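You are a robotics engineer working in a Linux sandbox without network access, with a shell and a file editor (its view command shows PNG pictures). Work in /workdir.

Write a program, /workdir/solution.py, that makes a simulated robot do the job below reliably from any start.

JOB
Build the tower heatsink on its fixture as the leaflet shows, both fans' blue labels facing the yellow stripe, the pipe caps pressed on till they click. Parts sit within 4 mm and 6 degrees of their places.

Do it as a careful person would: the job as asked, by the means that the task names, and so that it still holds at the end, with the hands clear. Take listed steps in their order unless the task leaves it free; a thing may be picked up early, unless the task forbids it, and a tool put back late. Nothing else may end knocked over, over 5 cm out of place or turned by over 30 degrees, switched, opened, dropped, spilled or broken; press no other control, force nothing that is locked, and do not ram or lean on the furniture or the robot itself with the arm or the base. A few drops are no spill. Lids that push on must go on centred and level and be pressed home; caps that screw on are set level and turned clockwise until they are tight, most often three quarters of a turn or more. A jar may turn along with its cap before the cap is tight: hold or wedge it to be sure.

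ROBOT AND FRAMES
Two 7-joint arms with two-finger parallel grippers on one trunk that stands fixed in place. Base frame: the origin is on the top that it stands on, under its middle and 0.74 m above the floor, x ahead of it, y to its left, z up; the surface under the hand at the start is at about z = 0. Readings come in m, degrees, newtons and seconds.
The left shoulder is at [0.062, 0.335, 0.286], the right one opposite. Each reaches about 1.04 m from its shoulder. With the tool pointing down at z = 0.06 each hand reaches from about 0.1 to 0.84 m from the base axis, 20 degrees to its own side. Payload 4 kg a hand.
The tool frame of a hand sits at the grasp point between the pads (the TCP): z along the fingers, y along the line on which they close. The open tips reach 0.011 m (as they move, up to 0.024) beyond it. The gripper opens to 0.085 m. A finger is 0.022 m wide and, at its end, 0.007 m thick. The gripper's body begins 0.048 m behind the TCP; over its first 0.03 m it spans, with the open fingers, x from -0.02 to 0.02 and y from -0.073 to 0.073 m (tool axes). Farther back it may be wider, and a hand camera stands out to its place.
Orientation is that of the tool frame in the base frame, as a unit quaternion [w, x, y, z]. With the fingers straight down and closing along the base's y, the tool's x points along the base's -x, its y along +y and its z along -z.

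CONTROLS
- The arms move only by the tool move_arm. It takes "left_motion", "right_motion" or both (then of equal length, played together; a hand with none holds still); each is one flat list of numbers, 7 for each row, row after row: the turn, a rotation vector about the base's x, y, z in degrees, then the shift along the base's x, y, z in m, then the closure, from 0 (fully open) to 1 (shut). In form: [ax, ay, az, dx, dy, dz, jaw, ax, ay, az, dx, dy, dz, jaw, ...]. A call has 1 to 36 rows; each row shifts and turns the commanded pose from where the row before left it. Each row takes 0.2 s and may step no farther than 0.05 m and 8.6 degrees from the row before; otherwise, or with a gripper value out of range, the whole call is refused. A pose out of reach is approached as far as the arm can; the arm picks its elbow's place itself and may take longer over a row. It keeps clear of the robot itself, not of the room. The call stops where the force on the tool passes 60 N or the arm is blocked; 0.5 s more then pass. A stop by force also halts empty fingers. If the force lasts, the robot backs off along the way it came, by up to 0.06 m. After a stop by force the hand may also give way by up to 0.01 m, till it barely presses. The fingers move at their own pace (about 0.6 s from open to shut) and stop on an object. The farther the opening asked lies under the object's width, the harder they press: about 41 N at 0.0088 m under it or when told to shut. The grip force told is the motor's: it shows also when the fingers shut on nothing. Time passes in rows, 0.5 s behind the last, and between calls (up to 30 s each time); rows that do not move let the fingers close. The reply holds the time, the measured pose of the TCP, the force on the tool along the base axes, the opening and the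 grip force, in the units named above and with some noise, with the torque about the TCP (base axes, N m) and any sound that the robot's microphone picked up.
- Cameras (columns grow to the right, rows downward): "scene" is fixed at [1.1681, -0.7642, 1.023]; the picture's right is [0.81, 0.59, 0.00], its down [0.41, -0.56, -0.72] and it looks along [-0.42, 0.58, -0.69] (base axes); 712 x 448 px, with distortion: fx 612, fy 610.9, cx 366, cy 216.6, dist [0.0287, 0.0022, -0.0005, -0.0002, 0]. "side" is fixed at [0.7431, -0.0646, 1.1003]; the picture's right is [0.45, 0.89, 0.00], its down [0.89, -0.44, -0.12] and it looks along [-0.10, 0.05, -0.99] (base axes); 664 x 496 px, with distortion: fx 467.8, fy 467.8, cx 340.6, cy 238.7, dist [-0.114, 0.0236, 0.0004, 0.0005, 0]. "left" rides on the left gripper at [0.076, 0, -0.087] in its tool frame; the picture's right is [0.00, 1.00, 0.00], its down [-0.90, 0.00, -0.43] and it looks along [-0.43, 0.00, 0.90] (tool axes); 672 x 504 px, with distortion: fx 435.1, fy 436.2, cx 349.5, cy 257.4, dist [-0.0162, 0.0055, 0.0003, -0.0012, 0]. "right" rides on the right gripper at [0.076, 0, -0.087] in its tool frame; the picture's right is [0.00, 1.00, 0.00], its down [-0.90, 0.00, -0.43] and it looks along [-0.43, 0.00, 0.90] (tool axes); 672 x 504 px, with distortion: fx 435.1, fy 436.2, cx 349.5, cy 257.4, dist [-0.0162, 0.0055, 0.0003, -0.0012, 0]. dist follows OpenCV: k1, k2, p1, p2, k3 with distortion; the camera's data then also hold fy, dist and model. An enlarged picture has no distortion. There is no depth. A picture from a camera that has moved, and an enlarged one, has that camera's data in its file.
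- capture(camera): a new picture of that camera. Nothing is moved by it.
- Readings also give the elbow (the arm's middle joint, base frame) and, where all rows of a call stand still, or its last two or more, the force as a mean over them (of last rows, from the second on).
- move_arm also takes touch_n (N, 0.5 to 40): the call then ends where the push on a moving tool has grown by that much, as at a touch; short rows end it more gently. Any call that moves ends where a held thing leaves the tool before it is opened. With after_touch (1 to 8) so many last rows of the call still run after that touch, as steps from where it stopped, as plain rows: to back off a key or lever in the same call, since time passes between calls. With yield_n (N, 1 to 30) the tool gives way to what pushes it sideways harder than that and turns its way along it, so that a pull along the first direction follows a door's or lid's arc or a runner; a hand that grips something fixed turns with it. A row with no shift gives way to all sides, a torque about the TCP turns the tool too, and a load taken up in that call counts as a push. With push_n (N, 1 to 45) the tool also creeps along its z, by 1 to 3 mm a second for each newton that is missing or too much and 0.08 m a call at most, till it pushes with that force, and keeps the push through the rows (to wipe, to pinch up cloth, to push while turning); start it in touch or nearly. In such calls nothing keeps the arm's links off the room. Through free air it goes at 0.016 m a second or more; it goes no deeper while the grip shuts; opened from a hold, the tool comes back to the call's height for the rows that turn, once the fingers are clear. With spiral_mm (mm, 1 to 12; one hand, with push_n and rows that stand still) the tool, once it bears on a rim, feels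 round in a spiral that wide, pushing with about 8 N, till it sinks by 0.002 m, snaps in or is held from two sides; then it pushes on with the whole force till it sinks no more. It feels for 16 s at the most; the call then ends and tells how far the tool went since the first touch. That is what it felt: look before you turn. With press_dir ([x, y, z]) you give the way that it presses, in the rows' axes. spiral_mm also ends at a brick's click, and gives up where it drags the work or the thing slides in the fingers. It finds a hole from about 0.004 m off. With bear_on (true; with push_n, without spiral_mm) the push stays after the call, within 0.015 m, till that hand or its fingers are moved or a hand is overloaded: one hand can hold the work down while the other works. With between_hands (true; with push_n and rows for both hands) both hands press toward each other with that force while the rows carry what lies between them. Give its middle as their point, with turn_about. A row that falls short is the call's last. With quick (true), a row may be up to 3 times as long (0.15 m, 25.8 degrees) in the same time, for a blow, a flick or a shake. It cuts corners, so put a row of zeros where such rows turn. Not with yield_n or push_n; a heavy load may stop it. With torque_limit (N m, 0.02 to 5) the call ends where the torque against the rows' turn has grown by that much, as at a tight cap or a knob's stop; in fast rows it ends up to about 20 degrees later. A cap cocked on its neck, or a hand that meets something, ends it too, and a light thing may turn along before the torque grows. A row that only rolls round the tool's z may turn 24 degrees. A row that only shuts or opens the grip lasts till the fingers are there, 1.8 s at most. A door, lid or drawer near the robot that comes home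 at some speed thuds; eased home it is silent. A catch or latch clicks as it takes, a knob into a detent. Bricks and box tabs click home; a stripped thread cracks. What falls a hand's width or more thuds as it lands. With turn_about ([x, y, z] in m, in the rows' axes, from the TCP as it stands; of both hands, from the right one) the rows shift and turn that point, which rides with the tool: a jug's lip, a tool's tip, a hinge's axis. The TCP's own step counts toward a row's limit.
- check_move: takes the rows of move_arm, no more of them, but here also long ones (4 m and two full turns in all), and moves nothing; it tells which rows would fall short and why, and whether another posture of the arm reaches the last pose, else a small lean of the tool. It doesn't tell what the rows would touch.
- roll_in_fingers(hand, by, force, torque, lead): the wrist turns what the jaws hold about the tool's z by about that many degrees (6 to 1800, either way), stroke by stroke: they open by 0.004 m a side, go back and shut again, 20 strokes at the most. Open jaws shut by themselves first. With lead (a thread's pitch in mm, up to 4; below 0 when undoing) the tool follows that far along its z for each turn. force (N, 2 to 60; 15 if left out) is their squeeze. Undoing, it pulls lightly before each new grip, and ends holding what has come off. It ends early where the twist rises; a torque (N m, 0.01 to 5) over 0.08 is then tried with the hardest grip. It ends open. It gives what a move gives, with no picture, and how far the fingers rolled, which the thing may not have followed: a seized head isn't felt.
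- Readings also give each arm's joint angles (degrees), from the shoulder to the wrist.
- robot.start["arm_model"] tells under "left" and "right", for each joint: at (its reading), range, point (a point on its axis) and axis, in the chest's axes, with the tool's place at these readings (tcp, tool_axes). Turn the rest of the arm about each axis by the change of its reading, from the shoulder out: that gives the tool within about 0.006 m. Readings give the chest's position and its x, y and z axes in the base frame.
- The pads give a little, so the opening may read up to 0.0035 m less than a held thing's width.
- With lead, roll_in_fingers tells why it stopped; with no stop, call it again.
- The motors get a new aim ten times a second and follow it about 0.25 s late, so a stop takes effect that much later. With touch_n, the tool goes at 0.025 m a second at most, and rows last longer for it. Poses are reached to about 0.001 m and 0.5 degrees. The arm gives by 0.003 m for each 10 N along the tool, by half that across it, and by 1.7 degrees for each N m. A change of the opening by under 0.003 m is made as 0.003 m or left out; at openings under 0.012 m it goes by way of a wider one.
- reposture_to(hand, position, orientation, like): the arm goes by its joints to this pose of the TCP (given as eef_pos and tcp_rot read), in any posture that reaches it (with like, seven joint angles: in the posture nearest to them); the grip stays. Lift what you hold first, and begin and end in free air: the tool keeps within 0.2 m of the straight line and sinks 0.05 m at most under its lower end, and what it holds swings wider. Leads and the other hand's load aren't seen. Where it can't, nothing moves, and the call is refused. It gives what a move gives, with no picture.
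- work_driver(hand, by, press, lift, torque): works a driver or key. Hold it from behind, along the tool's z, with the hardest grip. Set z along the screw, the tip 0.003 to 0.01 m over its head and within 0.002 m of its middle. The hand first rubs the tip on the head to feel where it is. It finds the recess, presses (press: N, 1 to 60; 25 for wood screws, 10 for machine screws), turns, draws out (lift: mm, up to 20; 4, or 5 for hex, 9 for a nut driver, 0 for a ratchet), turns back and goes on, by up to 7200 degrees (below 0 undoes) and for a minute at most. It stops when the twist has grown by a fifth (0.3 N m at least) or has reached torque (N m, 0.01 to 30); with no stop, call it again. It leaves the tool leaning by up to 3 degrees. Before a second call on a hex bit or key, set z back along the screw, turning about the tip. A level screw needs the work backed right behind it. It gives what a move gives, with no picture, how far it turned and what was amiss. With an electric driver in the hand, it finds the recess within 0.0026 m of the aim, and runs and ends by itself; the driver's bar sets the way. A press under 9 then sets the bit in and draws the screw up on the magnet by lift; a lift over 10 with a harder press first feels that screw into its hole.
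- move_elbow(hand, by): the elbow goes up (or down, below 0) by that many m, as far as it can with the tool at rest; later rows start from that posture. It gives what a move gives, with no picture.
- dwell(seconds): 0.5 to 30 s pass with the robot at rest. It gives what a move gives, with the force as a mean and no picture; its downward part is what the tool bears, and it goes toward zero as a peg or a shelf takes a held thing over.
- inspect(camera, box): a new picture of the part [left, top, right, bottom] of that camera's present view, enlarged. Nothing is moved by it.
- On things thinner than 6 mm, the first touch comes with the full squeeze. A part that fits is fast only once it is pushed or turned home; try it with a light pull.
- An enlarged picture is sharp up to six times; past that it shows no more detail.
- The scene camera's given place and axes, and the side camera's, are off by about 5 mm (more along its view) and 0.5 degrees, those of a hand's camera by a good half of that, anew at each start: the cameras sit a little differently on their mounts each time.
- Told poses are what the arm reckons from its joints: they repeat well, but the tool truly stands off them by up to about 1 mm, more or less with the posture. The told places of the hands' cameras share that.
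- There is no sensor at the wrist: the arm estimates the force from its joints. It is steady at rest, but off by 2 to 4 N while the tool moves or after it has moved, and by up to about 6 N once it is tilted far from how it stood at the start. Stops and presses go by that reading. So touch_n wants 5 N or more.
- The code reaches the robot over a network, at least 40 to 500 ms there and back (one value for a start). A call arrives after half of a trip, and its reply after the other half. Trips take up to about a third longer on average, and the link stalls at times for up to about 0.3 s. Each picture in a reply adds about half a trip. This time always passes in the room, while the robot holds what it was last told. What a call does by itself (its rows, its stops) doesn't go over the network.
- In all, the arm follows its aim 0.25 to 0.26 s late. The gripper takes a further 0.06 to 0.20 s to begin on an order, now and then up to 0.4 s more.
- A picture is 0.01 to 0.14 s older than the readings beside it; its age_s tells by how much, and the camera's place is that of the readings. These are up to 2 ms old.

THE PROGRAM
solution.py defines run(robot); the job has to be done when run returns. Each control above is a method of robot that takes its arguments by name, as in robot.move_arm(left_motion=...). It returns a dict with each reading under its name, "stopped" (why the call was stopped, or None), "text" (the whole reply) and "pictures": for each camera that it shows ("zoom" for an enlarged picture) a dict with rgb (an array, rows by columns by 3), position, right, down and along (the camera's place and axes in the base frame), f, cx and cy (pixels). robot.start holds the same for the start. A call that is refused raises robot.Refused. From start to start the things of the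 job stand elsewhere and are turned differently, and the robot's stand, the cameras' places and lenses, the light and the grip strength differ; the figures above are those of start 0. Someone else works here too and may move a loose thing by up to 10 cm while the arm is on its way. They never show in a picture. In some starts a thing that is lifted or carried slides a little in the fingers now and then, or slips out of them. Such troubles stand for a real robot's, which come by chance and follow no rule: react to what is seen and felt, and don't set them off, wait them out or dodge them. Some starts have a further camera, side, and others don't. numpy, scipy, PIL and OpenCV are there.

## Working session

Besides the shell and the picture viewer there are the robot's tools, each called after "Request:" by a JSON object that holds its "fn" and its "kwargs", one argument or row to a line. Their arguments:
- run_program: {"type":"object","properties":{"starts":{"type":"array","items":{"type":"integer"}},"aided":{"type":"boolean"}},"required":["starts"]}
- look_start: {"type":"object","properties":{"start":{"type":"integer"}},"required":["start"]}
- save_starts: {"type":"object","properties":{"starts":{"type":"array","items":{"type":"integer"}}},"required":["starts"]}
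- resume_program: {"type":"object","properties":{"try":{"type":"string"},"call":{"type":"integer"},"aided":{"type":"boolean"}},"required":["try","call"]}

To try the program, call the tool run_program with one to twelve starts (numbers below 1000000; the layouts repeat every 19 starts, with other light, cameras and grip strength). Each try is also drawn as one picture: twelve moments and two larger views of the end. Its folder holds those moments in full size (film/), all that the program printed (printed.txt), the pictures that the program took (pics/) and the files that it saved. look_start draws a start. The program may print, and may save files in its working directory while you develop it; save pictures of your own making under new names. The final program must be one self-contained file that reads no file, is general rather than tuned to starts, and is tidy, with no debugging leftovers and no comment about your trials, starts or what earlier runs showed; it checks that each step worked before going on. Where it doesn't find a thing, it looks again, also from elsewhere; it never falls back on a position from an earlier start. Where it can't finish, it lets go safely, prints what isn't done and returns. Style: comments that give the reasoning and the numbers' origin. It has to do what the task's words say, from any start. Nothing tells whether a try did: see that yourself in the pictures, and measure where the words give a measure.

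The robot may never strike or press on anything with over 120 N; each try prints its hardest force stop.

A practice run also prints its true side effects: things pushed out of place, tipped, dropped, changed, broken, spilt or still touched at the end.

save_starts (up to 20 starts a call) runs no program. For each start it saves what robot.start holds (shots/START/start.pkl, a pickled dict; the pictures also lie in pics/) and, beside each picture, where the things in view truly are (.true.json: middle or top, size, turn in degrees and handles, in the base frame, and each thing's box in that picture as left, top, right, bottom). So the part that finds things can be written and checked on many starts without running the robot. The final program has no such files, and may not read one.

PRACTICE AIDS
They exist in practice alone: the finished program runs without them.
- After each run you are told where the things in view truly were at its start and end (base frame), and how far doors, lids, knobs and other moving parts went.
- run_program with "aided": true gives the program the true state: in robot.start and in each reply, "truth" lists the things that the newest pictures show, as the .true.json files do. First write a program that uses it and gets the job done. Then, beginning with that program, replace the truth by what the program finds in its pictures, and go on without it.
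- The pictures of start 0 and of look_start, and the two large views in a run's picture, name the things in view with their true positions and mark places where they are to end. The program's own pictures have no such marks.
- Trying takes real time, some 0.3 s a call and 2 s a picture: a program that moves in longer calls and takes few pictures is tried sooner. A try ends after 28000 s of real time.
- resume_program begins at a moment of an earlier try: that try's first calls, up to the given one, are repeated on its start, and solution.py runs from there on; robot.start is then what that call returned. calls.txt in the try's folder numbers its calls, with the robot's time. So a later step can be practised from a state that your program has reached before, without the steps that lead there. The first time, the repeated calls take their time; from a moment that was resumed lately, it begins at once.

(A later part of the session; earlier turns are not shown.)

```bash
cd /workdir; cat dev/p1_geometry.py dev/p2_vision.py
```

```text
import numpy as np
from scipy import fft, ndimage, optimize
from scipy.spatial.transform import Rotation

MM = 0.001
X, Y, Z = np.eye(3)

# ------------------------------------------------------------------ poses
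# A pose is a 4 x 4 matrix.  Angles are in degrees and lengths in m, unless marked as mm.

DOWN = np.diag([-1.0, 1.0, -1.0])       # the tool's axes with the fingers straight down


def turn(vector):
    return Rotation.from_rotvec(vector, degrees=True).as_matrix()


def turn_vector(matrix):
    return Rotation.from_matrix(matrix).as_rotvec(degrees=True)


def unit(v):
    return v / np.maximum(np.linalg.norm(v, axis=-1, keepdims=True), 1e-12)


def pose(position=(0, 0, 0), rotation=np.eye(3)):
    T = np.eye(4)
    T[:3, :3], T[:3, 3] = rotation, position
    return T


def flat_pose(position, yaw):
    return pose(position, turn(Z * yaw))


def inverse(T):
    return pose(-T[:3, :3].T @ T[:3, 3], T[:3, :3].T)


def apply(T, points):
    return np.asarray(points, float) @ T[:3, :3].T + T[:3, 3]


def shifted(T, shift):
    return pose(T[:3, 3] + shift, T[:3, :3])


def yaw_of(T):
    return np.degrees(np.arctan2(T[1, 0], T[0, 0]))


def tilt_of(T):
    return np.degrees(np.arccos(np.clip(T[2, 2], -1, 1)))


def wrap(angle, period=360.0):
    return (angle + period / 2) % period - period / 2


def attitude(yaw, lean=0.0):
    """Fingers down.  The camera is on the side -x at yaw 0, -y at 90, +x at 180 and +y at 270.
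    A lean tips the fingers toward the camera's side; at 25 degrees the camera looks straight down."""
    return turn(Z * yaw) @ DOWN @ turn(Y * lean)


def to_angles(R, middle):
    """A tool attitude as (swing about x, swing about y, yaw).  The yaw is counted within half a turn
    of the middle of the wrist's range, so going straight between two triples never passes its stop."""
    axis = np.cross(-Z, R[:, 2])
    swing = unit(axis) * np.degrees(np.arctan2(np.linalg.norm(axis), -R[2, 2]))
    return np.array([swing[0], swing[1], middle + wrap(yaw_of(turn(-swing) @ R @ DOWN) - middle)])


def from_angles(angles):
    return turn([angles[0], angles[1], 0]) @ attitude(angles[2])


# ------------------------------------------------------------------ the gripper (from its data sheet)

OPEN = 0.085
CAMERA = pose([0.076, 0, -0.0875], turn(Y * -25.5) @ np.array([[0, -1, 0], [1, 0, 0], [0, 0, 1.0]]))


def tip_reach(width):
    """How far the fingertips stand beyond the TCP.  They swing on links 57 mm long, which gives
    the stated 11 mm when open and 24 mm when shut."""
    across = 0.0376 - (OPEN - width) / 2
    return min(0.024, 0.011 + np.sqrt(0.05715 ** 2 - across ** 2) - 0.043)


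def finger_boxes(width):
    """Boxes (low corner, high corner; tool frame) round the pads and the links behind them."""
    tip, half = tip_reach(width), width / 2
    boxes = []
    for low, high in (([-0.0118, half - 0.001, tip - 0.039], [0.0118, half + 0.015, tip + 0.001]),
                      ([-0.016, half, tip - 0.06], [0.016, half + 0.035, tip - 0.037]),
                      ([-0.021, 0, -0.1], [0.021, 0.073, -0.048])):
        boxes += [(low, high), ([low[0], -high[1], low[2]], [high[0], -low[1], high[2]])]
    return np.array(boxes)


# ------------------------------------------------------------------ pictures

class View:
    """A picture of a hand's camera, taken with the TCP at `tcp`.  `mount` corrects where the camera
    sits on the hand; `width` is the gripper's opening, which tells what the fingers hide."""

    def __init__(self, picture, tcp, mount, width):
        # The camera's axes come with one more decimal than the tool's quaternion.
        axes = np.stack([picture["right"], picture["down"], picture["along"]], 1)
        self.tool = pose(tcp, Rotation.from_matrix(axes).as_matrix() @ CAMERA[:3, :3].T)
        self.pose = self.tool @ CAMERA @ mount
        self.width = width
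        self.rgb = np.asarray(picture["rgb"], np.float32)
        self.grey = np.median(self.rgb)
        self.size = np.array(self.rgb.shape[1::-1])
        self.focal = np.array([picture["f"], picture.get("fy", picture["f"])])
        self.centre = np.array([picture["cx"], picture["cy"]])
        self.dist = picture.get("dist")

    @property
    def eye(self):
        return self.pose[:3, 3]

    def _distort(self, q):
        if self.dist is None:
            return q
        k1, k2, p1, p2, k3 = self.dist
        x, y = q[..., 0], q[..., 1]
        r2 = np.minimum(x * x + y * y, 4.0)
        gain = 1 + r2 * (k1 + r2 * (k2 + r2 * k3))
        return np.stack([x * gain + 2 * p1 * x * y + p2 * (r2 + 2 * x * x),
                         y * gain + p1 * (r2 + 2 * y * y) + 2 * p2 * x * y], -1)

    def project(self, points):
        local = (points - self.eye) @ self.pose[:3, :3]
        return self._distort(local[..., :2] / np.maximum(local[..., 2:], 1e-3)) * self.focal + self.centre

    def rays(self, pixels):
        seen = (np.asarray(pixels, float) - self.centre) / self.focal
        q = seen
        for _ in range(5):
            q = q + seen - self._distort(q)
        return unit(np.concatenate([q, np.ones_like(q[..., :1])], -1) @ self.pose[:3, :3].T)

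    def at_height(self, pixels, z):
        rays = self.rays(pixels)
        return self.eye + rays * ((z - self.eye[2]) / rays[..., 2:])

    def pixel_size(self, points):
        return np.maximum((points - self.eye) @ self.pose[:3, 2], 1e-3) / self.focal[0]

    def sees(self, points):
        """Which points lie in the picture and not behind this hand's fingers."""
        pixels = self.project(points)
        free = np.all((pixels > 2) & (pixels < self.size - 3), -1)
        to_tool = inverse(self.tool)
        eye = apply(to_tool, self.eye)
        way = apply(to_tool, points) - eye + 1e-9
        for low, high in finger_boxes(self.width):
            a, b = (low - eye) / way, (high - eye) / way
            enter, leave = np.minimum(a, b).max(-1), np.maximum(a, b).min(-1)
            free &= ~((enter < leave) & (enter < 0.995))
        return free

    def colour(self, pixels):
        where = [pixels[..., 1], pixels[..., 0]]
        return np.stack([ndimage.map_coordinates(self.rgb[..., c], where, order=1, mode="nearest")
                         for c in range(3)], -1)

    def plan(self, z, step):
        """The picture as a map of the level plane at height z: points, colours, what is in sight."""
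        corners = self.at_height(self.size * np.array([[0, 0], [0, 1], [1, 0], [1, 1]]), z)[:, :2]
        low = np.maximum(corners.min(0), self.eye[:2] - 0.45)
        high = np.minimum(corners.max(0), self.eye[:2] + 0.45)
        xs, ys = np.meshgrid(*[np.arange(a, b, step) for a, b in zip(low, high)], indexing="ij")
        points = np.stack([xs, ys, np.full_like(xs, z)], -1)
        return points, self.colour(self.project(points)), self.sees(points)


def edge_field(image, blur):
    """Edges as complex numbers: the angle is twice that of the gradient (counted from the first
    image axis), so light-dark and dark-light are alike; the size runs up to 1 for any clear edge,
    so that black parts count as much as shiny ones."""
    a = ndimage.gaussian_filter(image, (blur, blur, 0), order=(1, 0, 0)) * blur
    b = ndimage.gaussian_filter(image, (blur, blur, 0), order=(0, 1, 0)) * blur
    power = (a * a + b * b).sum(-1)
    floor = max(4 * np.median(power), 0.02 * np.percentile(power, 90), 2.0)
    field = ((a + 1j * b) ** 2).sum(-1) / (power + floor)
    return field * np.sqrt((power + 1e-6) / (ndimage.maximum_filter(power, 2 * int(1.5 * blur) + 1) + 1e-6))


def image_normals(view, points, tangents):
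    pixels = view.project(points)
    along = unit(view.project(points + 1e-4 * tangents) - pixels)
    return pixels, along[..., ::-1] * [1, -1]


def scan(view, outline, z, yaws, least, step=1.25 * MM):
    """Level poses at height z, best first, at which the outline lies on edges of the picture."""
    points, image, seen = view.plan(z, step)
    field = edge_field(image, 1.0) * ndimage.binary_erosion(seen, iterations=2)
    model, tangents, _ = outline(np.array([0, 0, 1.0]))
    model, tangents = (v[np.abs(model[:, 2]) < 1.5 * MM] for v in (model, tangents))
    size = [fft.next_fast_len(n + int(0.12 / step)) for n in seen.shape]
    spectrum = fft.fft2(field.astype(np.complex64), size)
    best, best_yaw = np.full(seen.shape, -1.0), np.zeros(seen.shape)
    for yaw in yaws:
        R = turn(Z * yaw)
        cells, t = np.round((model @ R.T)[:, :2] / step).astype(int), tangents @ R.T
        stamp = np.zeros(size, np.complex64)
        np.add.at(stamp, tuple(cells.T), -(t[:, 0] + 1j * t[:, 1]) ** 2 / len(t))
        score = fft.ifft2(spectrum * np.conj(fft.fft2(stamp))).real[:seen.shape[0], :seen.shape[1]]
        best_yaw[score > best] = yaw
        best = np.maximum(best, score)
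    peaks = np.argwhere((best == ndimage.maximum_filter(best, 11)) & (best > least))
    peaks = sorted(map(tuple, peaks), key=lambda cell: -best[cell])
    return [flat_pose(points[cell], best_yaw[cell]) for cell in peaks]


def best_of(view, outline, poses, blur=0.7 * MM):
    """Of many poses near each other, the one whose outline lies best on edges of the picture."""
    middle = poses[len(poses) // 2]
    model, tangents, _ = outline(apply(inverse(middle), view.eye))
    keep = np.flatnonzero(view.sees(apply(middle, model)))
    if len(keep) < 8:
        return middle
    keep = keep[::1 + len(keep) // 160]
    model, tangents = model[keep], tangents[keep]
    field = edge_field(view.rgb, max(1.0, blur / np.median(view.pixel_size(apply(middle, model)))))
    scores = []
    for chunk in np.array_split(poses, 1 + len(poses) // 2000):
        turned = chunk[:, :3, :3].transpose(0, 2, 1)
        pixels, normals = image_normals(view, model @ turned + chunk[:, None, :3, 3], tangents @ turned)
        cells = np.clip(np.round(pixels).astype(int), 0, view.size - 1)
        wanted = (normals[..., 1] - 1j * normals[..., 0]) ** 2
        scores.append((field[cells[..., 1], cells[..., 0]] * wanted).real.mean(1))
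    return poses[np.argmax(np.concatenate(scores))]


def variations(T, frame, **spans):
    """Poses round T.  spans: x, y, z (mm) and rx, ry, rz (degrees) as (half range, step), meant in
    the axes and about the origin of `frame`."""
    axes = [np.arange(-spans[k][0], spans[k][0] + 1e-6, spans[k][1]) if k in spans else [0.0]
            for k in ("x", "y", "z", "rx", "ry", "rz")]
    grid = np.stack(np.meshgrid(*axes, indexing="ij"), -1).reshape(-1, 6)
    moves = np.tile(np.eye(4), (len(grid), 1, 1))
    moves[:, :3, :3], moves[:, :3, 3] = turn(grid[:, 3:]), grid[:, :3] * MM
    return frame @ moves @ inverse(frame) @ T


def nearest_edges(view, points, tangents, reach):
    """Looks across each model edge, up to `reach` to both sides, for the edge in the picture.
    Gives where it is (pixels), the direction across it, and whether there is a clear one."""
    pixels, normals = image_normals(view, points, tangents)
    span = np.maximum(reach / view.pixel_size(points), 2.0)[:, None]
    offsets = np.arange(-np.ceil(span.max()) - 3, np.ceil(span.max()) + 3.1, 0.5)
    line = pixels[:, None] + offsets[:, None] * normals[:, None]
    sideways = (normals[:, ::-1] * [1, -1])[:, None]
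    profile = sum(view.colour(line + k * sideways) for k in (-1, 0, 1)) / 3
    # Blur acts on the light, not on its gamma-coded value; left coded, bright faces seem too large.
    light = (profile / 255) ** 2.2
    profile = 255 / 2.2 * light / (light.mean((1, 2), keepdims=True) + 1e-4) ** (1.2 / 2.2)
    slope = np.linalg.norm(ndimage.gaussian_filter1d(profile, 1.6, axis=1, order=1), axis=-1) * 2
    peak = (slope >= np.roll(slope, 1, 1)) & (slope >= np.roll(slope, -1, 1)) & (np.abs(offsets) <= span)
    merit = peak * np.sqrt(slope) * (1 - 0.6 * (offsets / span) ** 2)
    at, rows = np.clip(merit.argmax(1), 1, len(offsets) - 2), np.arange(len(points))
    before, top, after = slope[rows, at - 1], slope[rows, at], slope[rows, at + 1]
    fine = np.clip(0.5 * (after - before) / np.maximum(2 * top - before - after, 1e-6), -1, 1)
    clear = (merit.max(1) > 0) & (top > 3.0)        # grain alone gives slopes of 1 to 2 grey levels a pixel
    return pixels + (offsets[at] + 0.5 * fine)[:, None] * normals, normals, clear


class Fit:
    """An outline drawn onto the edges of a picture.

    slack: how far the pose may stray from the guess (standard deviations: x, y, z in mm, then turns
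    about them in degrees), in the axes of `frame`; 0 holds that freedom fixed.
    Results: pose; shown, the share of the outline that is in sight; support, the share of it that
    lies on edges, each line or ring counting alike; weakest, the same for the second worst line
    alone (a part of another length, or one slid along its holes, misses at two lines at least)."""

    def __init__(self, view, outline, guess, slack, frame=None, reaches=(2.0, 1.0, 0.5)):
        self.view, self.outline, self.pose = view, outline, guess
        self.support = self.weakest = 0.0
        frame = pose(guess[:3, 3]) if frame is None else frame
        for reach in reaches:
            if not self._match(reach * MM):
                return
            self._solve(guess, frame, np.asarray(slack, float), reach)
        if self._match(reaches[-1] * MM):
            limit = np.maximum(0.3, 0.9 * view.pixel_size(apply(self.pose, self.model)) / MM)
            hit = self.clear & (np.abs(self._errors(self.pose)) < limit)
            shares = sorted(hit[self.line == n].mean() for n in set(self.line) if np.sum(self.line == n) > 3)
            if len(shares) > 1:
                self.support, self.weakest = np.mean(shares), shares[1]

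    def _match(self, reach):
        model, tangents, line = self.outline(apply(inverse(self.pose), self.view.eye))
        seen = self.view.sees(apply(self.pose, model))
        self.shown = seen.mean()
        if seen.sum() < 8:
            return False
        self.model, self.line = model[seen], line[seen]
        self.pixels, self.normals, self.clear = nearest_edges(
            self.view, apply(self.pose, self.model), tangents[seen] @ self.pose[:3, :3].T, reach)
        return True

    def _errors(self, T):
        points = apply(T, self.model)
        return ((self.view.project(points) - self.pixels) * self.normals).sum(-1) * self.view.pixel_size(points) / MM

    def _solve(self, guess, frame, slack, reach):
        def placed(v):
            return frame @ pose(v[:3] * MM, turn(v[3:])) @ inverse(frame) @ guess

        so_far = inverse(frame) @ self.pose @ inverse(guess) @ frame
        v = np.concatenate([so_far[:3, 3] / MM, turn_vector(so_far[:3, :3])])
        free = np.flatnonzero(slack)
        noise = 0.5         # mm a point: far more than its scatter, since neighbours share their errors
        for _ in range(5):
            e = self._errors(placed(v))
            J = np.stack([(self._errors(placed(v + 0.01 * np.eye(6)[k])) - e) / 0.01 for k in free], 1)
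            weight = self.clear / (1 + (e / (0.25 * reach)) ** 2) ** 2 / noise ** 2
            v[free] -= np.linalg.solve(J.T @ (J * weight[:, None]) + np.diag(slack[free] ** -2),
                                       J.T @ (weight * e) + v[free] / slack[free] ** 2)
        self.pose = placed(v)


# ------------------------------------------------------------------ outlines
# An outline gives, for an eye in the part's frame, points on its visible edges, their tangents and
# the number of the line that each belongs to.  The helpers' arguments are in mm.

def segment(a, b, spacing=2.5):
    a, b = np.array(a, float), np.array(b, float)
    shares = np.linspace(0, 1, max(2, int(np.linalg.norm(b - a) / spacing) + 1))[:, None]
    return (a + shares * (b - a)) * MM, np.tile(unit(b - a), (len(shares), 1))


def ring(centre, radius, count=24):
    angle = np.arange(count) * 2 * np.pi / count
    outward = np.stack([np.cos(angle), np.sin(angle), 0 * angle], 1)
    return (np.array(centre) + radius * outward) * MM, np.cross(Z, outward)


def sides(half_x, half_y, z=0.0, corner=1.5):
    """The four straight sides of a level rectangle, without its corners."""
    x, y = half_x - corner, half_y - corner
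    return ([segment([s * half_x, -y, z], [s * half_x, y, z]) for s in (-1, 1)]
            + [segment([-x, s * half_y, z], [x, s * half_y, z]) for s in (-1, 1)])


def joined(pieces):
    points, tangents = zip(*pieces)
    return np.concatenate(points), np.concatenate(tangents), np.repeat(range(len(points)), [len(p) for p in points])


def fixed_outline(pieces):
    edges = joined(pieces)
    return lambda eye: edges


def flanks(eye, low, high, spacing=2.5):
    """The two lines along which the eye grazes a cylinder or cone on the z axis; low and high are
    its ends as (z, radius)."""
    eye = eye / MM
    away, bearing = np.hypot(eye[0], eye[1]), np.arctan2(eye[1], eye[0])
    at_eye = low[1] + (high[1] - low[1]) * (eye[2] - low[0]) / (high[0] - low[0])
    if abs(at_eye) >= away:
        return []
    lines = []
    for angle in bearing + np.array([-1, 1]) * np.arccos(at_eye / away):
        outward = np.array([np.cos(angle), np.sin(angle), 0])
        lines.append(segment(low[1] * outward + low[0] * Z, high[1] * outward + high[0] * Z, spacing))
    return lines


def arc(eye, z, radius, toward, count=24):
    """The half of a rim that is turned toward the eye (toward = 1) or away from it (-1)."""
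    points, tangents = ring([0, 0, z], radius, count)
    keep = toward * (unit(points[:, :2]) @ unit(eye[:2])) > 0.2
    return points[keep], tangents[keep]
```

```bash
cd /workdir; cat dev/p3_fixture.py dev/p4_parts.py
```

```text
# ------------------------------------------------------------------ the fixture

FIXTURE_TOP = 0.018
FIXTURE = fixed_outline(sides(69.3, 79.3) + [segment([57.3, -75, 0], [57.3, 75, 0])] * 2)
STRIPE = segment([63, -70, 0], [63, 70, 0], 10)[0]
SOCKETS = np.array([[x * 25.3, y * 31.5, 6.0] for x in (-1, 1) for y in (-1, 1)]) * MM


def find_fixture(view):
    """The fixture's pose to a few mm: the middle of its top, x toward the yellow stripe."""
    for guess in scan(view, FIXTURE, FIXTURE_TOP, np.arange(0, 180, 2), 0.2)[:5]:
        for T in (guess, guess @ flat_pose([0, 0, 0], 180)):
            r, g, b = np.median(view.colour(view.project(apply(T, STRIPE))), 0)
            if b < 0.7 * min(r, g) and r > 0.8 * g:
                return Fit(view, FIXTURE, T, [5, 5, 0, 0, 0, 3], reaches=(4.0, 2.0)).pose
    return None


def find_sockets(view, guess):
    """The dark hex sockets of the four locator screws, as pixels; None unless all four are clear."""
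    radius = 0.85 * MM / view.pixel_size(guess[:3, 3])
    grey = view.rgb.mean(-1)
    darkness = ndimage.gaussian_filter(ndimage.grey_closing(grey, size=int(3 * radius) | 1) - grey, radius / 2)
    poses = variations(guess, guess, x=(9, 0.5), y=(9, 0.5), z=(6, 3), rz=(2, 0.5))
    points = SOCKETS @ poses[:, :3, :3].transpose(0, 2, 1) + poses[:, None, :3, 3]
    pixels = view.project(points)
    found = ndimage.map_coordinates(darkness, [pixels[..., 1], pixels[..., 0]], order=1)
    best = np.argmax(np.log(found + 1).sum(1))
    if found[best].min() < 8 or not view.sees(points[best]).all():
        return None
    centres = []
    for centre in pixels[best]:
        for _ in range(4):
            near = np.round(centre) + np.mgrid[-12:13, -12:13].reshape(2, -1).T
            level, away = view.colour(near).mean(-1), np.linalg.norm(near - centre, axis=1) / radius
            dark, light = level[away < 1.7].min(), np.median(level[(away > 1.7) & (away < 2.3)])
            weight = np.maximum(0.3 * dark + 0.7 * light - level, 0) * (away < 1.7) + 1e-9
            centre = weight @ near / weight.sum()
        centres.append(centre)
    return np.array(centres)


def calibrate(sightings, guess):
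    """Where the camera truly sits on the hand, from the sockets as seen in several postures.
    Gives that correction, the fixture's pose as this arm reckons it, and the misfit in mm."""
    def unknowns(v):
        return pose(v[:3] * MM, turn(v[3:6])), guess @ flat_pose(v[6:9] * MM, v[9])

    def misfit(v):
        mount, fixture = unknowns(v)
        points, errors = apply(fixture, SOCKETS), []
        for view, pixels in sightings:
            view.pose = view.tool @ CAMERA @ mount
            errors.append((view.project(points) - pixels) * view.pixel_size(points)[:, None] / MM)
        return np.ravel(errors)

    # Sockets are seen to 0.15 mm; the mount is good to 3 mm and 0.4 degrees, the height to 1 mm.
    spread = np.array([3, 3, 3, 0.4, 0.4, 0.4, 20, 20, 1, 5])
    v = optimize.least_squares(lambda v: np.concatenate([misfit(v) / 0.15, v / spread]), np.zeros(10), loss="soft_l1", f_scale=2).x
    return (*unknowns(v), np.sqrt(np.mean(misfit(v) ** 2)))


# ------------------------------------------------------------------ the parts
# A part's frame has its origin in the middle of its top, y along its row of holes and z up; a
# fan's x points out of its label.  The sizes (mm) were measured on the parts.

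HOLES = (-33, -11, 11, 33)
MAT = 0.006


def holes(radius=4.4):
    return [ring([0, y, 0], radius) for y in HOLES]


def pipe_tip(eye):
    return [ring([0, 0, 0], 1.05, 16)] + (flanks(eye, (-7, 4), (-0.5, 1.5), 0.8) or [arc(eye, -7, 4, -1, 32)])


def standing_pipe(eye):
    """Its foot is left out, being sunk in the rack or the base."""
    return joined(pipe_tip(eye) + flanks(eye, (-90, 4), (-8, 4), 5))


def whole_pipe(eye):
    return joined(pipe_tip(eye) + flanks(eye, (-149, 4), (-8, 4), 5) + [arc(eye, -151, 3.9, 1, 40)])


def cap_outline(eye):
    return joined([arc(eye, 0, 6.6, 1, 40), arc(eye, 0, 6.6, -1, 40), arc(eye, -21, 7.8, 1, 32)]
                  + flanks(eye, (-19, 7.8), (-3, 7.8), 1.5))


def on_face(side, y, z, radius, count):
    """A circle on one of a fan's two faces."""
    points, tangents = (v[:, [2, 0, 1]] for v in ring([y, z, side * 12.5], radius, count))
    return points, tangents


def fan_outline(eye):
    pieces = [segment([s * 12.5, -33, 0], [s * 12.5, 33, 0]) for s in (-1, 1)]
    pieces += [segment([-11, s * 39.8, -4.3], [11, s * 39.8, -4.3], 1.5) for s in (-1, 1)]
    if abs(eye[0]) > 0.03:
        side = np.sign(eye[0])
        pieces += [segment([side * 12.5, s * 40, -8], [side * 12.5, s * 40, -68]) for s in (-1, 1)]
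        pieces += [on_face(side, 0, -40, 15, 32)] + [on_face(side, s * 34.6, -5.4, 2.2, 8) for s in (-1, 1)]
    return joined(pieces)


def is_blue(colour):
    return colour[2] > 1.6 * colour[0] and colour[2] > 1.25 * colour[1]


def copper(colours):
    """0 to 1: how much redder than blue a colour is.  All else on the bench is grey, green or blue."""
    r, g, b = np.moveaxis(colours, -1, 0)
    return np.clip(4 * np.minimum(r - b, 2 * (r - 0.8 * g)) / (r + b + 20), 0, 1)


class Kind:
    """A sort of part.
    half: half its size in x and y; height: its top above what it stands on;
    seat: its top above the fixture's top once it is built in (the lowest one of its sort);
    shade: a test of its top's colour against the picture's middle grey."""

    def __init__(self, name, outline, half, height, seat, shade=None):
        self.name, self.outline, self.shade = name, outline, shade
        self.half, self.height, self.seat = np.array(half) * MM, height * MM, seat * MM
        self.round = half[0] < 10
        self.likely, self.sure = (0.2, 0.4) if self.round else (0.65, 0.55)

    def top_colour(self, view, T):
        spots = np.array([[x, y, 0] for x in (-0.6, 0.6) for y in (-0.55, 0, 0.55)]) * [*self.half, 0]
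        spots[:, 0] = np.clip(spots[:, 0], -0.01, 0.01)
        return np.median(view.colour(view.project(apply(T, spots))), 0)

    def looks_right(self, view, T):
        top = self.top_colour(view, T)
        if self is CAP:         # a light disc with darker ground all round it
            around = view.colour(view.project(apply(T, ring([0, 0, 0], 10.5)[0]))).mean(1)
            return top.mean() > 1.1 * np.percentile(around, 80) and np.ptp(top) < 0.25 * top.max()
        return self.shade is None or self.shade(top, view.grey)


BASE = Kind("base block", fixed_outline(sides(19, 42) + holes(4.1)), (19, 42), 24, 24,
            lambda top, grey: not is_blue(top))
PIPE = Kind("heat pipe", standing_pipe, (4, 4), 152, 156)
BRACKET = Kind("spring bracket", fixed_outline(sides(19, 64, corner=10) + holes()), (19, 64), 3, 27)
CRADLE = Kind("fan cradle", fixed_outline(sides(22, 52)[:2] + sides(22, 52, corner=3)[2:] + holes()
                                          + [segment([s * 52, -44, 2], [s * 52, 44, 2], 4) for s in (-1, 1)]),
              (52, 52), 27, 54, lambda top, grey: top.mean() < 1.15 * grey and not is_blue(top))
FIN = Kind("fin pack", fixed_outline(sides(22, 52) + holes(4.3)), (22, 52), 14, 70,
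           lambda top, grey: top.mean() > grey and not is_blue(top))
FAN = Kind("fan", fan_outline, (12.5, 40), 80, 124, lambda top, grey: top.mean() < 1.4 * grey and not is_blue(top))
COVER = Kind("top cover", fixed_outline(sides(18, 50, corner=8) + holes()), (52, 52), 18, 138,
             lambda top, grey: is_blue(top))
CAP = Kind("pipe cap", cap_outline, (8, 8), 21, 159)


def pipe_candidates(view):
    """Places where a copper streak rises from the bench as a standing pipe would."""
    points, _, seen = view.plan(MAT, 2 * MM)
    redness = ndimage.gaussian_filter(copper(view.rgb), 1.5)
    score = np.zeros(seen.shape)
    heights = np.arange(0.036, 0.152, 0.008)
    for z in heights:
        pixels = view.project(points + z * Z)
        score += ndimage.map_coordinates(redness, [pixels[..., 1], pixels[..., 0]], order=1) / len(heights)
    peaks = np.argwhere((score == ndimage.maximum_filter(score, 15)) & (score > 0.5))
    return [pose(points[cell] + PIPE.height * Z) for cell in sorted(map(tuple, peaks), key=lambda c: -score[c])]


def fit_standing(kind, view, guess, span):
    """Fits a part that stands upright within `span` mm of the guess."""
    if kind.round:          # their edges are small and close together, so the search has to be fine
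        near = best_of(view, kind.outline, variations(guess, guess, x=(span, 0.4), y=(span, 0.4)), 0.3 * MM)
        return Fit(view, kind.outline, near, [3, 3, 0, 0, 0, 0], reaches=(0.7, 0.5))
    near = best_of(view, kind.outline, variations(guess, guess, x=(span, 1), y=(span, 1), rz=(span / 2, 1)))
    return Fit(view, kind.outline, near, [3, 3, 0, 0, 0, 3])


def find_standing(kind, view):
    """Fits of all parts of this kind that stand in the picture, best first."""
    if kind is PIPE:
        guesses = pipe_candidates(view)
    else:
        z = MAT + kind.height + (0.008 if kind is BRACKET else 0)       # the bracket lies on two rails
        guesses = scan(view, kind.outline, z, [0] if kind.round else np.arange(0, 180, 3), 0.25)
    guesses = [T for T in guesses[:40] if kind.looks_right(view, T)]
    return sorted((fit_standing(kind, view, T, 4) for T in guesses[:12]), key=lambda fit: -fit.support)
```

```bash
cd /workdir; cat dev/p5_hand.py dev/debug.py
```

```text
# ------------------------------------------------------------------ moving a hand

CROSSING = 0.195        # the tallest things, the tower's pipes, end at 0.174 m; all crosses above this


class Trouble(Exception):
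    """Something did not work; the text tells what."""


class Hand:
    def __init__(self, robot, name):
        self.robot, self.name = robot, name
        self.side = 1 if name == "left" else -1
        self.inward = 180 - 90 * self.side          # the yaw with the camera toward the bench's middle
        self.middle = 180 - 25 * self.side          # the wrist's mid-range when reaching to the fixture
        self.mount = np.eye(4)
        self.opening = OPEN
        self.load = None                            # the kind of part that it holds
        self.hang = 0.0                             # how far that reaches below the TCP
        self.clicks = 0
        self.reply = robot.start
        self.aim = self.pose                        # where the rows sent so far should have put the tool

    def reading(self, name):
        return np.array(self.reply[f"{self.name}_{name}"], float)

    @property
    def pose(self):
        return pose(self.reading("eef_pos"), Rotation.from_quat(np.roll(self.reading("tcp_rot"), -1)).as_matrix())

    @property
    def width(self):
        return float(self.reading("gripper_width"))

    def offset(self, target):
        """Distance (m) and angle (degrees) from the measured pose to a target."""
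        gap = inverse(self.pose) @ target
        return np.linalg.norm(gap[:3, 3]), np.linalg.norm(turn_vector(gap[:3, :3]))

    def _rows(self, start, end, step):
        first, last = to_angles(start[:3, :3], self.middle), to_angles(end[:3, :3], self.middle)
        shift, swing = end[:3, 3] - start[:3, 3], last - first
        count = max(np.linalg.norm(shift) / (step or 0.028), (np.linalg.norm(swing[:2]) + abs(swing[2])) / 5)
        shares = np.linspace(0, 1, max(1, int(np.ceil(count))) + 1)
        if step is None:        # eased at both ends; the fastest row is 1.5 times the mean one
            shares = shares ** 2 * (3 - 2 * shares)
        turns = [from_angles(first + swing * share) for share in shares]
        return [[*turn_vector(turns[k + 1] @ turns[k].T), *shift * (shares[k + 1] - shares[k])]
                for k in range(len(shares) - 1)]

    def move(self, *targets, opening=None, step=None, rest=1, **options):
        """Goes straight through the targets, in even rows of `step` if that is given.
        Tells whether it got through without a stop."""
        if opening is not None:
            self.opening = min(opening, OPEN)
        distance, angle = self.offset(self.aim)
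        if distance > 2 * MM or angle > 1:
            self.aim = self.pose
        rows = []
        for target in targets:
            rows += self._rows(self.aim, target, step)
            self.aim = target
        rows += [[0] * 6] * rest
        for first in range(0, len(rows), 36):
            motion = [float(v) for row in rows[first:first + 36] for v in (*row, 1 - self.opening / OPEN)]
            self.reply = self.robot.move_arm(**{f"{self.name}_motion": motion}, **options)
            log_move(self, options)  # dev
            sounds = self.reply["text"].partition("heard:")[2].partition("\n")[0]
            self.clicks += "snap" in sounds or "click" in sounds
            if self.reply["stopped"]:
                self.aim = self.pose
                break
        if self.load and (self.width < self.load.grip.width - 4 * MM or "left the tool" in str(self.reply["stopped"])):
            name, self.load, self.hang = self.load.name, None, 0.0
            raise Trouble(f"the {name} slipped out of the fingers")
        return not self.reply["stopped"]

    def go(self, *targets, **options):
        """A move through free air, which has to arrive."""
        through = self.move(*targets, **options)
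        if through and self.offset(targets[-1])[0] > 0.005:       # as after a press, which leaves the aim too low
            through = self.move(targets[-1], rest=3)
        if not through or self.offset(targets[-1])[0] > 0.01:
            raise Trouble(f"the {self.name} arm was held up ({self.reply['stopped'] or 'out of reach'})")

    def nudge(self, shift, **options):
        """Adds a shift to whatever was asked last, also under load."""
        self.aim = self.pose
        return self.move(shifted(self.aim, shift), **options)

    def settle(self, target):
        """Goes to the target and makes up what a long move has left over.  The joints stick and slip
        by about 0.6 mm, so nothing finer is asked for, and only part of the gap is sent at a time."""
        self.go(target, rest=2)
        for _ in range(3):
            gap = target[:3, 3] - self.pose[:3, 3]
            if np.abs(gap[:2]).max() < 0.7 * MM and abs(gap[2]) < 1.2 * MM:
                break
            self.aim = shifted(target, -0.6 * gap)
            self.go(target)

    def travel(self, target, **options):
        """Up, across above everything, and down to the target."""
        level = CROSSING + max(self.hang, 0.03)
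        here = self.pose
        self.go(shifted(here, Z * max(0, level - here[2, 3])), shifted(target, Z * max(0, level - target[2, 3])),
                target, **options)

    def lower(self, depth, step, force=7):
        """Goes down by `depth` in rows of `step` until it feels a touch; tells whether it felt one."""
        return not self.move(shifted(self.aim, -Z * depth), step=step, rest=0, touch_n=force)

    def rise(self, height, **options):
        self.go(shifted(self.pose, Z * height), **options)

    def set_opening(self, opening):
        self.move(opening=opening, rest=4)

    def park(self):
        """Aside and out of the other arm's way, elbow up and wrist in the middle of its range."""
        self.rise(max(0.0, 0.35 - self.pose[2, 3]))
        self.reply = self.robot.reposture_to(
            hand=self.name, position=[0.45, 0.34 * self.side, 0.35], like=[0, 20, 0, 95, 0, 65, 0],
            orientation=[float(v) for v in np.roll(Rotation.from_matrix(attitude(180)).as_quat(), 1)])
        self.aim = self.pose

    def look(self, point=None, radius=0.0):
        """A picture of this hand's camera; with a point, enlarged to `radius` round it."""
        picture = None
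        if point is not None:
            lens = self.robot.start["pictures"][self.name]
            local = apply(inverse(self.pose @ CAMERA @ self.mount), point)
            size = np.array(lens["rgb"].shape[1::-1])
            half = size / size[1] * radius * lens["f"] / local[2]
            if np.all(2 * half < size):
                centre = np.clip(local[:2] / local[2] * lens["f"] + [lens["cx"], lens["cy"]], half, size - half)
                box = [int(v) for v in (*(centre - half), *(centre + half))]
                picture = self.robot.inspect(camera=self.name, box=box)["pictures"]["zoom"]
        if picture is None:
            picture = self.robot.capture(camera=self.name)["pictures"][self.name]
        log_picture(self, picture)  # dev
        return View(picture, self.pose[:3, 3], self.mount, self.width)

    def look_from(self, point, rotation, distance, radius=1.0):
        """Travels to where the camera, in this attitude, looks at the point from that far."""
        camera = pose(rotation=rotation) @ CAMERA
        self.travel(pose(point - camera[:3, 2] * distance - camera[:3, 3], rotation), rest=2)
        return self.look(point, radius)


import pickle
from PIL import Image, ImageDraw
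np.set_printoptions(suppress=True, precision=2, linewidth=200)
_N = [0]
def six(T): return np.round(np.concatenate([T[:3, 3] * 1e3, turn_vector(T[:3, :3])]), 1)
def quality(f): return f"q {f.support:.2f}/{f.weakest:.2f}/{f.shown:.2f}"
def log(*a):
    a = list(a)
    if a and isinstance(a[-1], Fit):
        fit, kind, view = a.pop(), a.pop(), a.pop()
        I = Image.fromarray((255 * (view.rgb / 255) ** 0.8).astype(np.uint8)); D = ImageDraw.Draw(I)
        P = apply(fit.pose, fit.outline(apply(inverse(fit.pose), view.eye))[0])
        for (u, v), s in zip(view.project(P), view.sees(P)): D.rectangle([u - .5, v - .5, u + .5, v + .5], fill=(255, 0, 0) if s else (255, 255, 0))
        I.save(f"o{_N[0]:03d}_{a[0]}.jpg", quality=88); a.append(f"#{_N[0]}")
    with open("log.txt", "a") as f: print(*a, file=f)
def log_move(h, options):
    r = h.reply
    extra = [l[:260] for l in r["text"].split("\n") if not l.startswith(("left_", "right_", "time", "chest", "left joints", "right joints"))]
    with open("log.txt", "a") as f:
        print("      mv", h.name[0], r["time"], h.reading("eef_pos") * 1e3, "d", np.round((h.pose[:3, 3] - h.aim[:3, 3]) * 1e3, 1), "F", h.reading("force"), "w", round(h.width * 1e3, 1),
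              "q", np.round(h.reading("joint angles")).astype(int), options or "", extra or "", file=f)
def log_picture(h, p):
    _N[0] += 1
    pickle.dump(dict(p, tcp=h.pose[:3, 3], mount=h.mount, width=h.width), open(f"v{_N[0]:03d}.pkl", "wb"))
```

```bash
cd /workdir; cat dev/p6_job.py
```

```text
# ------------------------------------------------------------------ how each part is held

class Grip:
    """width: the part between the pads; spare: further opening to get round it; depth: fingertips
    below its top; offset: fingertips from its middle toward the hand's own end (all mm);
    lean: of the hand away from the pipes (degrees)."""

    def __init__(self, width, spare, depth, offset=0, lean=0):
        self.width, self.spare, self.depth, self.offset = (v * MM for v in (width, spare, depth, offset))
        self.lean = lean

    def tool(self, yaw):
        """The tool's pose in the part's frame."""
        R = attitude(yaw, self.lean)
        tips = turn(Z * yaw) @ X * self.offset - Z * self.depth
        return pose(tips - R[:, 2] * tip_reach(self.width), R)


# The pipes stand up to 128 mm above a part's seat, but the palm is only 71 mm behind the fingertips.
# So the low parts are held near one end with the hand leaning outward, which lets it take them all
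# the way down.  The depths keep the pads' lower corners off what lies beneath.
GRIPS = {BASE: Grip(38, 16, 15), PIPE: Grip(8, 20, 36), BRACKET: Grip(38, 14, 3, 44, 38),
         CRADLE: Grip(44, 10, 2.5, 21, 35), FIN: Grip(44, 10, 7.5, 36, 22), FAN: Grip(80, 5, 25),
         COVER: Grip(36, 16, 6), CAP: Grip(15.6, 14, 14)}
for _kind, _grip in GRIPS.items():
    _kind.grip = _grip

# The leaflet's order, with each part's place (mm) beside and above the seat of its sort.
STEPS = ([(BASE, 0, 0, 0)] + [(PIPE, 0, y, 0) for y in HOLES] + [(BRACKET, 0, 0, 0), (CRADLE, 0, 0, 0)]
         + [(FIN, 0, 0, 14 * n) for n in range(5)] + [(FAN, -35, 0, 0), (FAN, 35, 0, 0), (COVER, 0, 0, 0)]
         + [(CAP, 0, y, 0) for y in HOLES])


class Job:
    def __init__(self, robot):
        self.left, self.right = Hand(robot, "left"), Hand(robot, "right")
        self.active = None
        self.tower = {}         # the tower's foot on the fixture, as each arm reckons it
        self.known = {}         # for each kind, where loose ones were last seen

    def use(self, hand):
        if self.active not in (None, hand):
            self.active.park()
        self.active = hand

    # -------------------------------------------------------------- getting ready

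    def prepare(self):
        for hand in (self.left, self.right):
            hand.set_opening(OPEN)
            hand.park()
        fixture = None
        for hand in (self.left, self.right):
            self.use(hand)
            if fixture is None:
                fixture = self.find_fixture(hand)
            fixture = self.tower[hand] = self.calibrate(hand, fixture)

    def find_fixture(self, hand):
        for x, y in ((0.52, 0), (0.52, 0.2), (0.52, -0.15), (0.65, 0)):
            fixture = find_fixture(hand.look_from(np.array([x, y, 0]), attitude(180, 25), 0.45))
            if fixture is not None:
                return fixture
        raise Trouble("the fixture was not found")

    def calibrate(self, hand, fixture):
        """The camera is up to 5 mm off its told place, more than any hole forgives.  Turning the
        hand over the fixture shows that error, and shifting it shows the camera's roll."""
        sightings = []
        for spin, lean, shift in ((-180, 0, 0), (-90, 0, 0), (0, 0, 0.06), (0, 0, -0.06), (0, 36, 0), (0, 0, 0)):
            hand_yaw = hand.inward - spin * hand.side
            camera = pose(rotation=attitude(hand_yaw, lean)) @ CAMERA
            hand.travel(pose(fixture[:3, 3] + X * shift - camera[:3, 2] * 0.3 - camera[:3, 3], attitude(hand_yaw, lean)),
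                        rest=2)
            view = hand.look(fixture[:3, 3], 0.055)
            pixels = find_sockets(view, fixture)
            if pixels is not None:
                sightings.append((view, pixels))
        if len(sightings) >= 4:
            hand.mount, fixture, misfit = calibrate(sightings, fixture)
            log("cal", hand.name, len(sightings), six(hand.mount), six(fixture), round(misfit, 3))  # dev
            if misfit < 0.5:
                return fixture
        raise Trouble(f"the {hand.name} camera could not be calibrated on the fixture")

    # -------------------------------------------------------------- finding and taking

    def survey(self, kind, hand, dx=0.0, dy=0.29):
        """Looks over this hand's side of the bench for loose parts of one kind."""
        self.use(hand)
        centre = self.tower[hand][:3, 3] * [1, 1, 0]
        view = hand.look_from(centre + [dx, dy * hand.side, 0], attitude(180, 25), 0.45)
        found = []
        for fit in find_standing(kind, view):
            place = fit.pose[:2, 3]
            if (fit.support > kind.likely and np.linalg.norm(place - centre[:2]) > 0.07
                    and all(np.linalg.norm(place - T[:2, 3]) > 1.8 * kind.half[0] for T in found)):
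                found.append(fit.pose)
                log("survey", kind.name, six(fit.pose), quality(fit))  # dev
        return found

    def candidates(self, kind):
        """Places to try: those seen before, then what ever wider searches turn up."""
        home = self.left if kind in (FIN, FAN) else self.right
        other = self.right if home is self.left else self.left
        searches = [(home, 0, 0.29), (home, 0.06, 0.2), (other, 0, 0.2), (home, -0.08, 0.36), (other, 0, 0.36)]
        while True:
            while self.known.get(kind):
                yield self.known[kind].pop(0)
            if not searches:
                return
            self.known[kind] = self.survey(kind, *searches.pop(0))

    def grip_for(self, kind, hand, part):
        """The part's pose, named so that this hand can take it, and the tool's pose in its frame."""
        yaw = 0 if kind.round else wrap(yaw_of(part), 180)
        return flat_pose(part[:3, 3], yaw), GRIPS[kind].tool(180 if kind is FAN else hand.inward)

    def spot(self, kind, hand, part):
        """Finds a part exactly, from close by; None if it is no longer about there."""
        view = hand.look(part[:3, 3] - Z * min(kind.height, 0.06) / 2, kind.half[1] + 0.028)
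        fit = fit_standing(kind, view, part, 8)
        free = Fit(view, kind.outline, fit.pose, [3, 3, 3, 0, 0, 0 if kind.round else 3])  # dev
        log("close", kind.name, six(fit.pose), quality(fit), "free z", six(free.pose)[2], view, kind, fit)  # dev
        return fit.pose if fit.support > kind.sure and kind.looks_right(view, fit.pose) else None

    def take(self, kind, hand, part):
        """One try at a part that was seen; gives its pose in the tool's frame, or None.
        It is looked at from well above and again from just above, since it may be moved meanwhile."""
        grip = GRIPS[kind]
        approach = grip.depth + 0.015
        for height, opening in ((approach + 0.075, OPEN), (approach, grip.width + grip.spare)):
            part, tool = self.grip_for(kind, hand, part)
            aside = X * 0.2 * height * (kind is PIPE)       # lest the pipes be seen one behind another
            way = hand.travel if height > approach else hand.go
            way(shifted(part @ tool, Z * height + aside), opening=opening, rest=2)
            part = self.spot(kind, hand, part)
            if part is None:
                return None
        part, tool = self.grip_for(kind, hand, part)
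        hand.settle(shifted(part @ tool, Z * approach))
        if hand.lower(approach, 3 * MM, 9) and hand.offset(part @ tool)[0] > 2.5 * MM:
            log("touched at pick", six(hand.pose), six(part @ tool))  # dev
            return None
        held = inverse(hand.pose) @ part
        hand.set_opening(0)
        if abs(hand.width - grip.width) > 4 * MM:
            log("missed", hand.width)  # dev
            hand.set_opening(grip.width + grip.spare)
            return None
        held[1, 3] = 0              # the pads centre it
        hand.load, hand.hang = kind, hand.pose[2, 3] - part[2, 3] + kind.height
        hand.go(shifted(hand.aim, Z * 0.03), step=6 * MM, rest=0)
        return held

    def pick(self, kind):
        """Takes a loose part; gives the hand and the part's expected pose in the tool's frame."""
        for seen in self.candidates(kind):
            hand = self.left if seen[1, 3] > self.tower[self.left][1, 3] else self.right
            self.use(hand)
            held = self.take(kind, hand, seen)
            if held is not None:
                return hand, held
        raise Trouble(f"no loose {kind.name} was found")

    def in_hand(self, kind, hand, expected, felt=False):
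        """Measures how the part sits in the fingers.  It can slide along the pads and turn between them.
        For a pipe one picture leaves open how far down it hangs, unless that has been `felt`."""
        part = hand.pose @ expected
        view = hand.look(part[:3, 3] - Z * min(kind.height, 0.04) / 2, 1 if kind is PIPE else kind.half[1] + 0.018)
        pads = view.tool @ pose(Z * 0.012)
        if kind is PIPE:
            outline, slack = whole_pipe, [3, 1, 0, 0.5, 2, 0] if felt else [1, 1, 2, 0.5, 2, 0]
            spans = dict(ry=(5, 0.2), y=(1, 0.5), **{"x" if felt else "z": (10, 0.5)})
        else:
            outline, slack = kind.outline, [2, 1, 2, 0.5, 2, 0 if kind.round else 0.7]
            spans = dict(x=(5, 1), z=(6, 1), ry=(6, 1))
        guess = best_of(view, outline, variations(view.tool @ expected, pads, **spans), (0.4 if kind.round else 0.7) * MM)
        fit = Fit(view, outline, guess, slack, pads, reaches=(1.0, 0.5) if kind.round else (2.0, 1.0, 0.5))
        held = inverse(view.tool) @ fit.pose
        log("held", kind.name, six(inverse(pose(Z * 0.012)) @ held @ inverse(expected) @ pose(Z * 0.012)), quality(fit), view, kind, fit)  # dev
        return held

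    # -------------------------------------------------------------- putting in

    def put(self, kind, hand, held, place):
        seat = self.tower[hand] @ pose(place + Z * kind.seat)
        entry = {BASE: 0.008, PIPE: 0.020, FAN: 0.080}.get(kind, PIPE.seat - place[2] - kind.seat + kind.height)
        aside = self.tower[hand][:3, 0] * np.sign(place[0]) * 2.5 * MM
        hover = shifted(seat, Z * (entry + 0.008) + aside)
        plain = self.tower[hand][:3, 0] * -0.042 * (kind is PIPE)     # a pipe's end shows badly over its bore

        def above_seat():
            return (hand.pose @ held)[2, 3] - seat[2, 3]

        hand.travel(shifted(hover, plain) @ inverse(held), rest=2)
        hand.clicks = 0
        for attempt in range(4):
            held = self.in_hand(kind, hand, held, attempt > 0)
            hand.settle(hover @ inverse(held))
            if kind is FAN:
                touched = hand.lower(above_seat() - 0.016, 4 * MM)
                hand.settle(shifted(seat, Z * 0.016 + aside * 0.1) @ inverse(held))
                touched = hand.lower(0.008, 1.2 * MM)
            else:
                touched = hand.lower(min(0.02, above_seat() - 0.002), 1.2 * MM)
            log("entry", touched, round(above_seat() / MM, 1), hand.reading("force"))  # dev
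            if not touched and above_seat() > 0.005:
                touched = hand.lower(above_seat() - 0.003, 3 * MM)
                log("down", touched, round(above_seat() / MM, 1), hand.reading("force"))  # dev
            if not touched:
                touched = hand.lower(above_seat() + 0.006, 0.6 * MM, 6)
            log("seat", touched, round(above_seat() / MM, 1), hand.reading("force"), six(inverse(seat) @ hand.pose @ held))  # dev
            if kind is PIPE and above_seat() > 0.010:
                held = held @ pose(Z * (entry - above_seat()))
                if attempt > 0:
                    hand.move(push_n=8, spiral_mm=4, rest=3)
                    log("spiral", round(above_seat() / MM, 1))  # dev
            if above_seat() < (0.010 if kind is PIPE else 0.007 if kind is CAP else 0.004):
                break
            hand.rise(max(0.0, entry + 0.008 - above_seat()), step=4 * MM)
            hand.go(shifted(hand.aim, plain), rest=2)
        else:
            raise Trouble(f"the {kind.name} would not go down to its seat")
        hand.load, hand.hang = None, 0.0
        hand.set_opening(GRIPS[kind].width + GRIPS[kind].spare)
        if kind is CAP:
            self.press(hand, seat)
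        hand.rise(max(0.245 - hand.pose[2, 3], 0.08))
        hand.move(opening=OPEN, rest=3)
        view = hand.look(seat[:3, 3], max(kind.half[1], 0.03) + 0.015)
        if kind is PIPE:
            fit = fit_standing(kind, view, seat, 6)
        else:
            guess = best_of(view, kind.outline, variations(seat, seat, x=(3, 0.75), y=(3, 0.75), z=(8, 2)))
            fit = Fit(view, kind.outline, guess, [2, 2, 3, 1, 1, 0 if kind.round else 2])
        log("seated", kind.name, six(inverse(seat) @ fit.pose), quality(fit), view, kind, fit)  # dev
        if kind is BASE:
            shift = inverse(seat) @ Fit(view, kind.outline, seat, [2, 2, 0, 0, 0, 2]).pose
            self.tower = {h: T @ shift for h, T in self.tower.items()}

    def press(self, hand, seat):
        """Presses a cap with the shut fingertips, harder step by step, until it clicks."""
        hand.rise(0.03)
        above = pose(seat[:3, 3] + Z * (tip_reach(0) + 0.008), attitude(hand.inward))
        hand.go(shifted(above, Z * 0.004), opening=0, rest=4)
        hand.settle(above)
        hand.lower(0.014, 1 * MM)
        log("on cap", round((hand.pose[2, 3] - tip_reach(0) - seat[2, 3]) / MM, 1), hand.clicks)  # dev
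        start, rest = hand.pose[:3, 3], hand.reading("force")
        for _ in range(10):
            push = hand.reading("force")[2] - rest[2]
            if (hand.clicks and push > 15) or push > 48:
                break
            drift = (hand.pose[:3, 3] - start) * [1, 1, 0]
            hand.nudge(-Z * min(0.003, (52 - push) * 0.3 * MM) - drift, step=1.5 * MM, rest=2)
            log("press", round((hand.pose[2, 3] - tip_reach(0) - seat[2, 3]) / MM, 1), hand.reading("force"), drift / MM, hand.clicks)  # dev
        hand.nudge(Z * 0.025, step=3 * MM)

    def build(self, kind, place):
        for attempt in range(5):
            try:
                hand, held = self.pick(kind)
                return self.put(kind, hand, held, place)
            except Trouble as trouble:
                log("TROUBLE", trouble, six(self.active.pose))  # dev
                if self.active.load or "slipped" not in str(trouble):
                    raise
                self.known[kind] = []
                self.active.set_opening(kind.grip.width + kind.grip.spare)
                self.active.rise(0.06)
                self.active.move(opening=OPEN, rest=3)
                self.active.look()  # dev
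        raise Trouble(f"the {kind.name} kept slipping")


def run(robot):
    job = Job(robot)
    try:
        job.prepare()
        for kind, *place in STEPS:
            log("----", kind.name, place, job.active.reply["time"])  # dev
            job.build(kind, np.array(place) * MM)
        job.active.park()
    except Trouble as trouble:
        print("Not finished:", trouble)
```

```bash
cd /workdir/runs; for s in 0 11; do echo == $s; awk '/---- pipe cap/{f=1} f' 014_start$s/log.txt | cut -c1-260 | head -70; done
```

```text
== 0
---- pipe cap [0, -33, 0] 726.3
      mv r 732.9 [ 521.9 -288.9  338.7] d [0.2 0.3 0.1] F [ 0.8  0.8 -0.7] w 84.7 q [ 13   4   7 102   3  49  -8]  
      mv r 735.6 [ 581.9 -199.3  338.2] d [ 0.2 -0.1 -0.4] F [ 0.  -0.9  0.4] w 84.7 q [ 22  15   4  89   8  53 -21]  
      mv r 737.0 [ 581.7 -199.2  350.1] d [-0.2  0.1  0.1] F [ 1.4 -0.1 -1.8] w 84.7 q [ 22  14   4  87   8  55 -21]  
      mv l 742.0 [522.6 200.1 338.9] d [ 0.4 -0.5  0.3] F [-0.2  0.   0.1] w 85.1 q [ 17   8  -5  98  13  52 -28]  
      mv l 743.4 [522.4 200.2 349.7] d [-0.2  0.1 -0.3] F [ 0.7 -1.5 -1.1] w 85.1 q [ 17   7  -5  96  12  54 -27]  
      mv r 748.4 [ 442.2 -359.   337.7] d [ 0.5  0.2 -0.9] F [ 1.5  0.5 -0.1] w 84.7 q [ -3  -7   3 112  -3  50   8]  
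      mv r 749.8 [ 442.5 -359.   350. ] d [0.3 0.  0. ] F [-0.3 -0.8 -2. ] w 84.7 q [ -3  -7   3 111  -3  52   8]  
      mv l 754.9 [522.1 360.1 338.7] d [-0.1 -0.5  0.1] F [ 0.5 -1.2  0. ] w 85.1 q [ -3   4   2 102  -3  49   6]  
TROUBLE no loose pipe cap was found [ 522.1  360.1  338.7 -175.3   -0.4  -39.2]
== 11
---- pipe cap [0, -33, 0] 759.9
      mv r 766.6 [ 471.2 -290.   338.9] d [-0.2 -0.2  0.3] F [ 2.4 -1.5 -1.3] w 85.3 q [ 21  -3  12 109   6  49 -11]  
      mv r 769.3 [ 531.4 -199.4  338.8] d [0.  0.4 0.2] F [ 3.2 -1.2 -2.4] w 85.3 q [ 27   8   7  97  10  51 -25]  
      mv r 770.9 [ 531.1 -199.5  350.5] d [-0.3 -0.1  0.5] F [ 2.4 -1.2 -2.5] w 85.3 q [ 27   8   7  96   9  53 -24]  
      mv l 775.9 [472.  200.8 338.7] d [-0.2  0.1  0.1] F [ 0.1  2.6 -1.3] w 85.3 q [ 14   1 -10 105  13  52 -31]  
      mv l 777.5 [471.9 200.6 350.7] d [-0.1 -0.2  0.7] F [-1.8  1.8 -0.9] w 85.3 q [ 14   1 -10 103  13  54 -30]  
      mv r 782.6 [ 391.7 -359.7  338.3] d [ 0.3  0.1 -0.3] F [ 1.6 -0.3 -2.7] w 85.3 q [ -3 -14   4 118  -3  52   9]  
      mv r 784.1 [ 391.8 -359.7  350.4] d [0.1 0.  0.4] F [ 2.8 -0.2 -1.2] w 85.3 q [ -3 -15   4 116  -3  54   9]  
      mv l 789.1 [472.3 361.6 338.6] d [0.1 0.9 0. ] F [-2.   1.6  1.2] w 85.3 q [ -5  -3   2 109  -4  49   9]  
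TROUBLE no loose pipe cap was found [472.3 361.6 338.6 175.6  -0.4  38.9]
```

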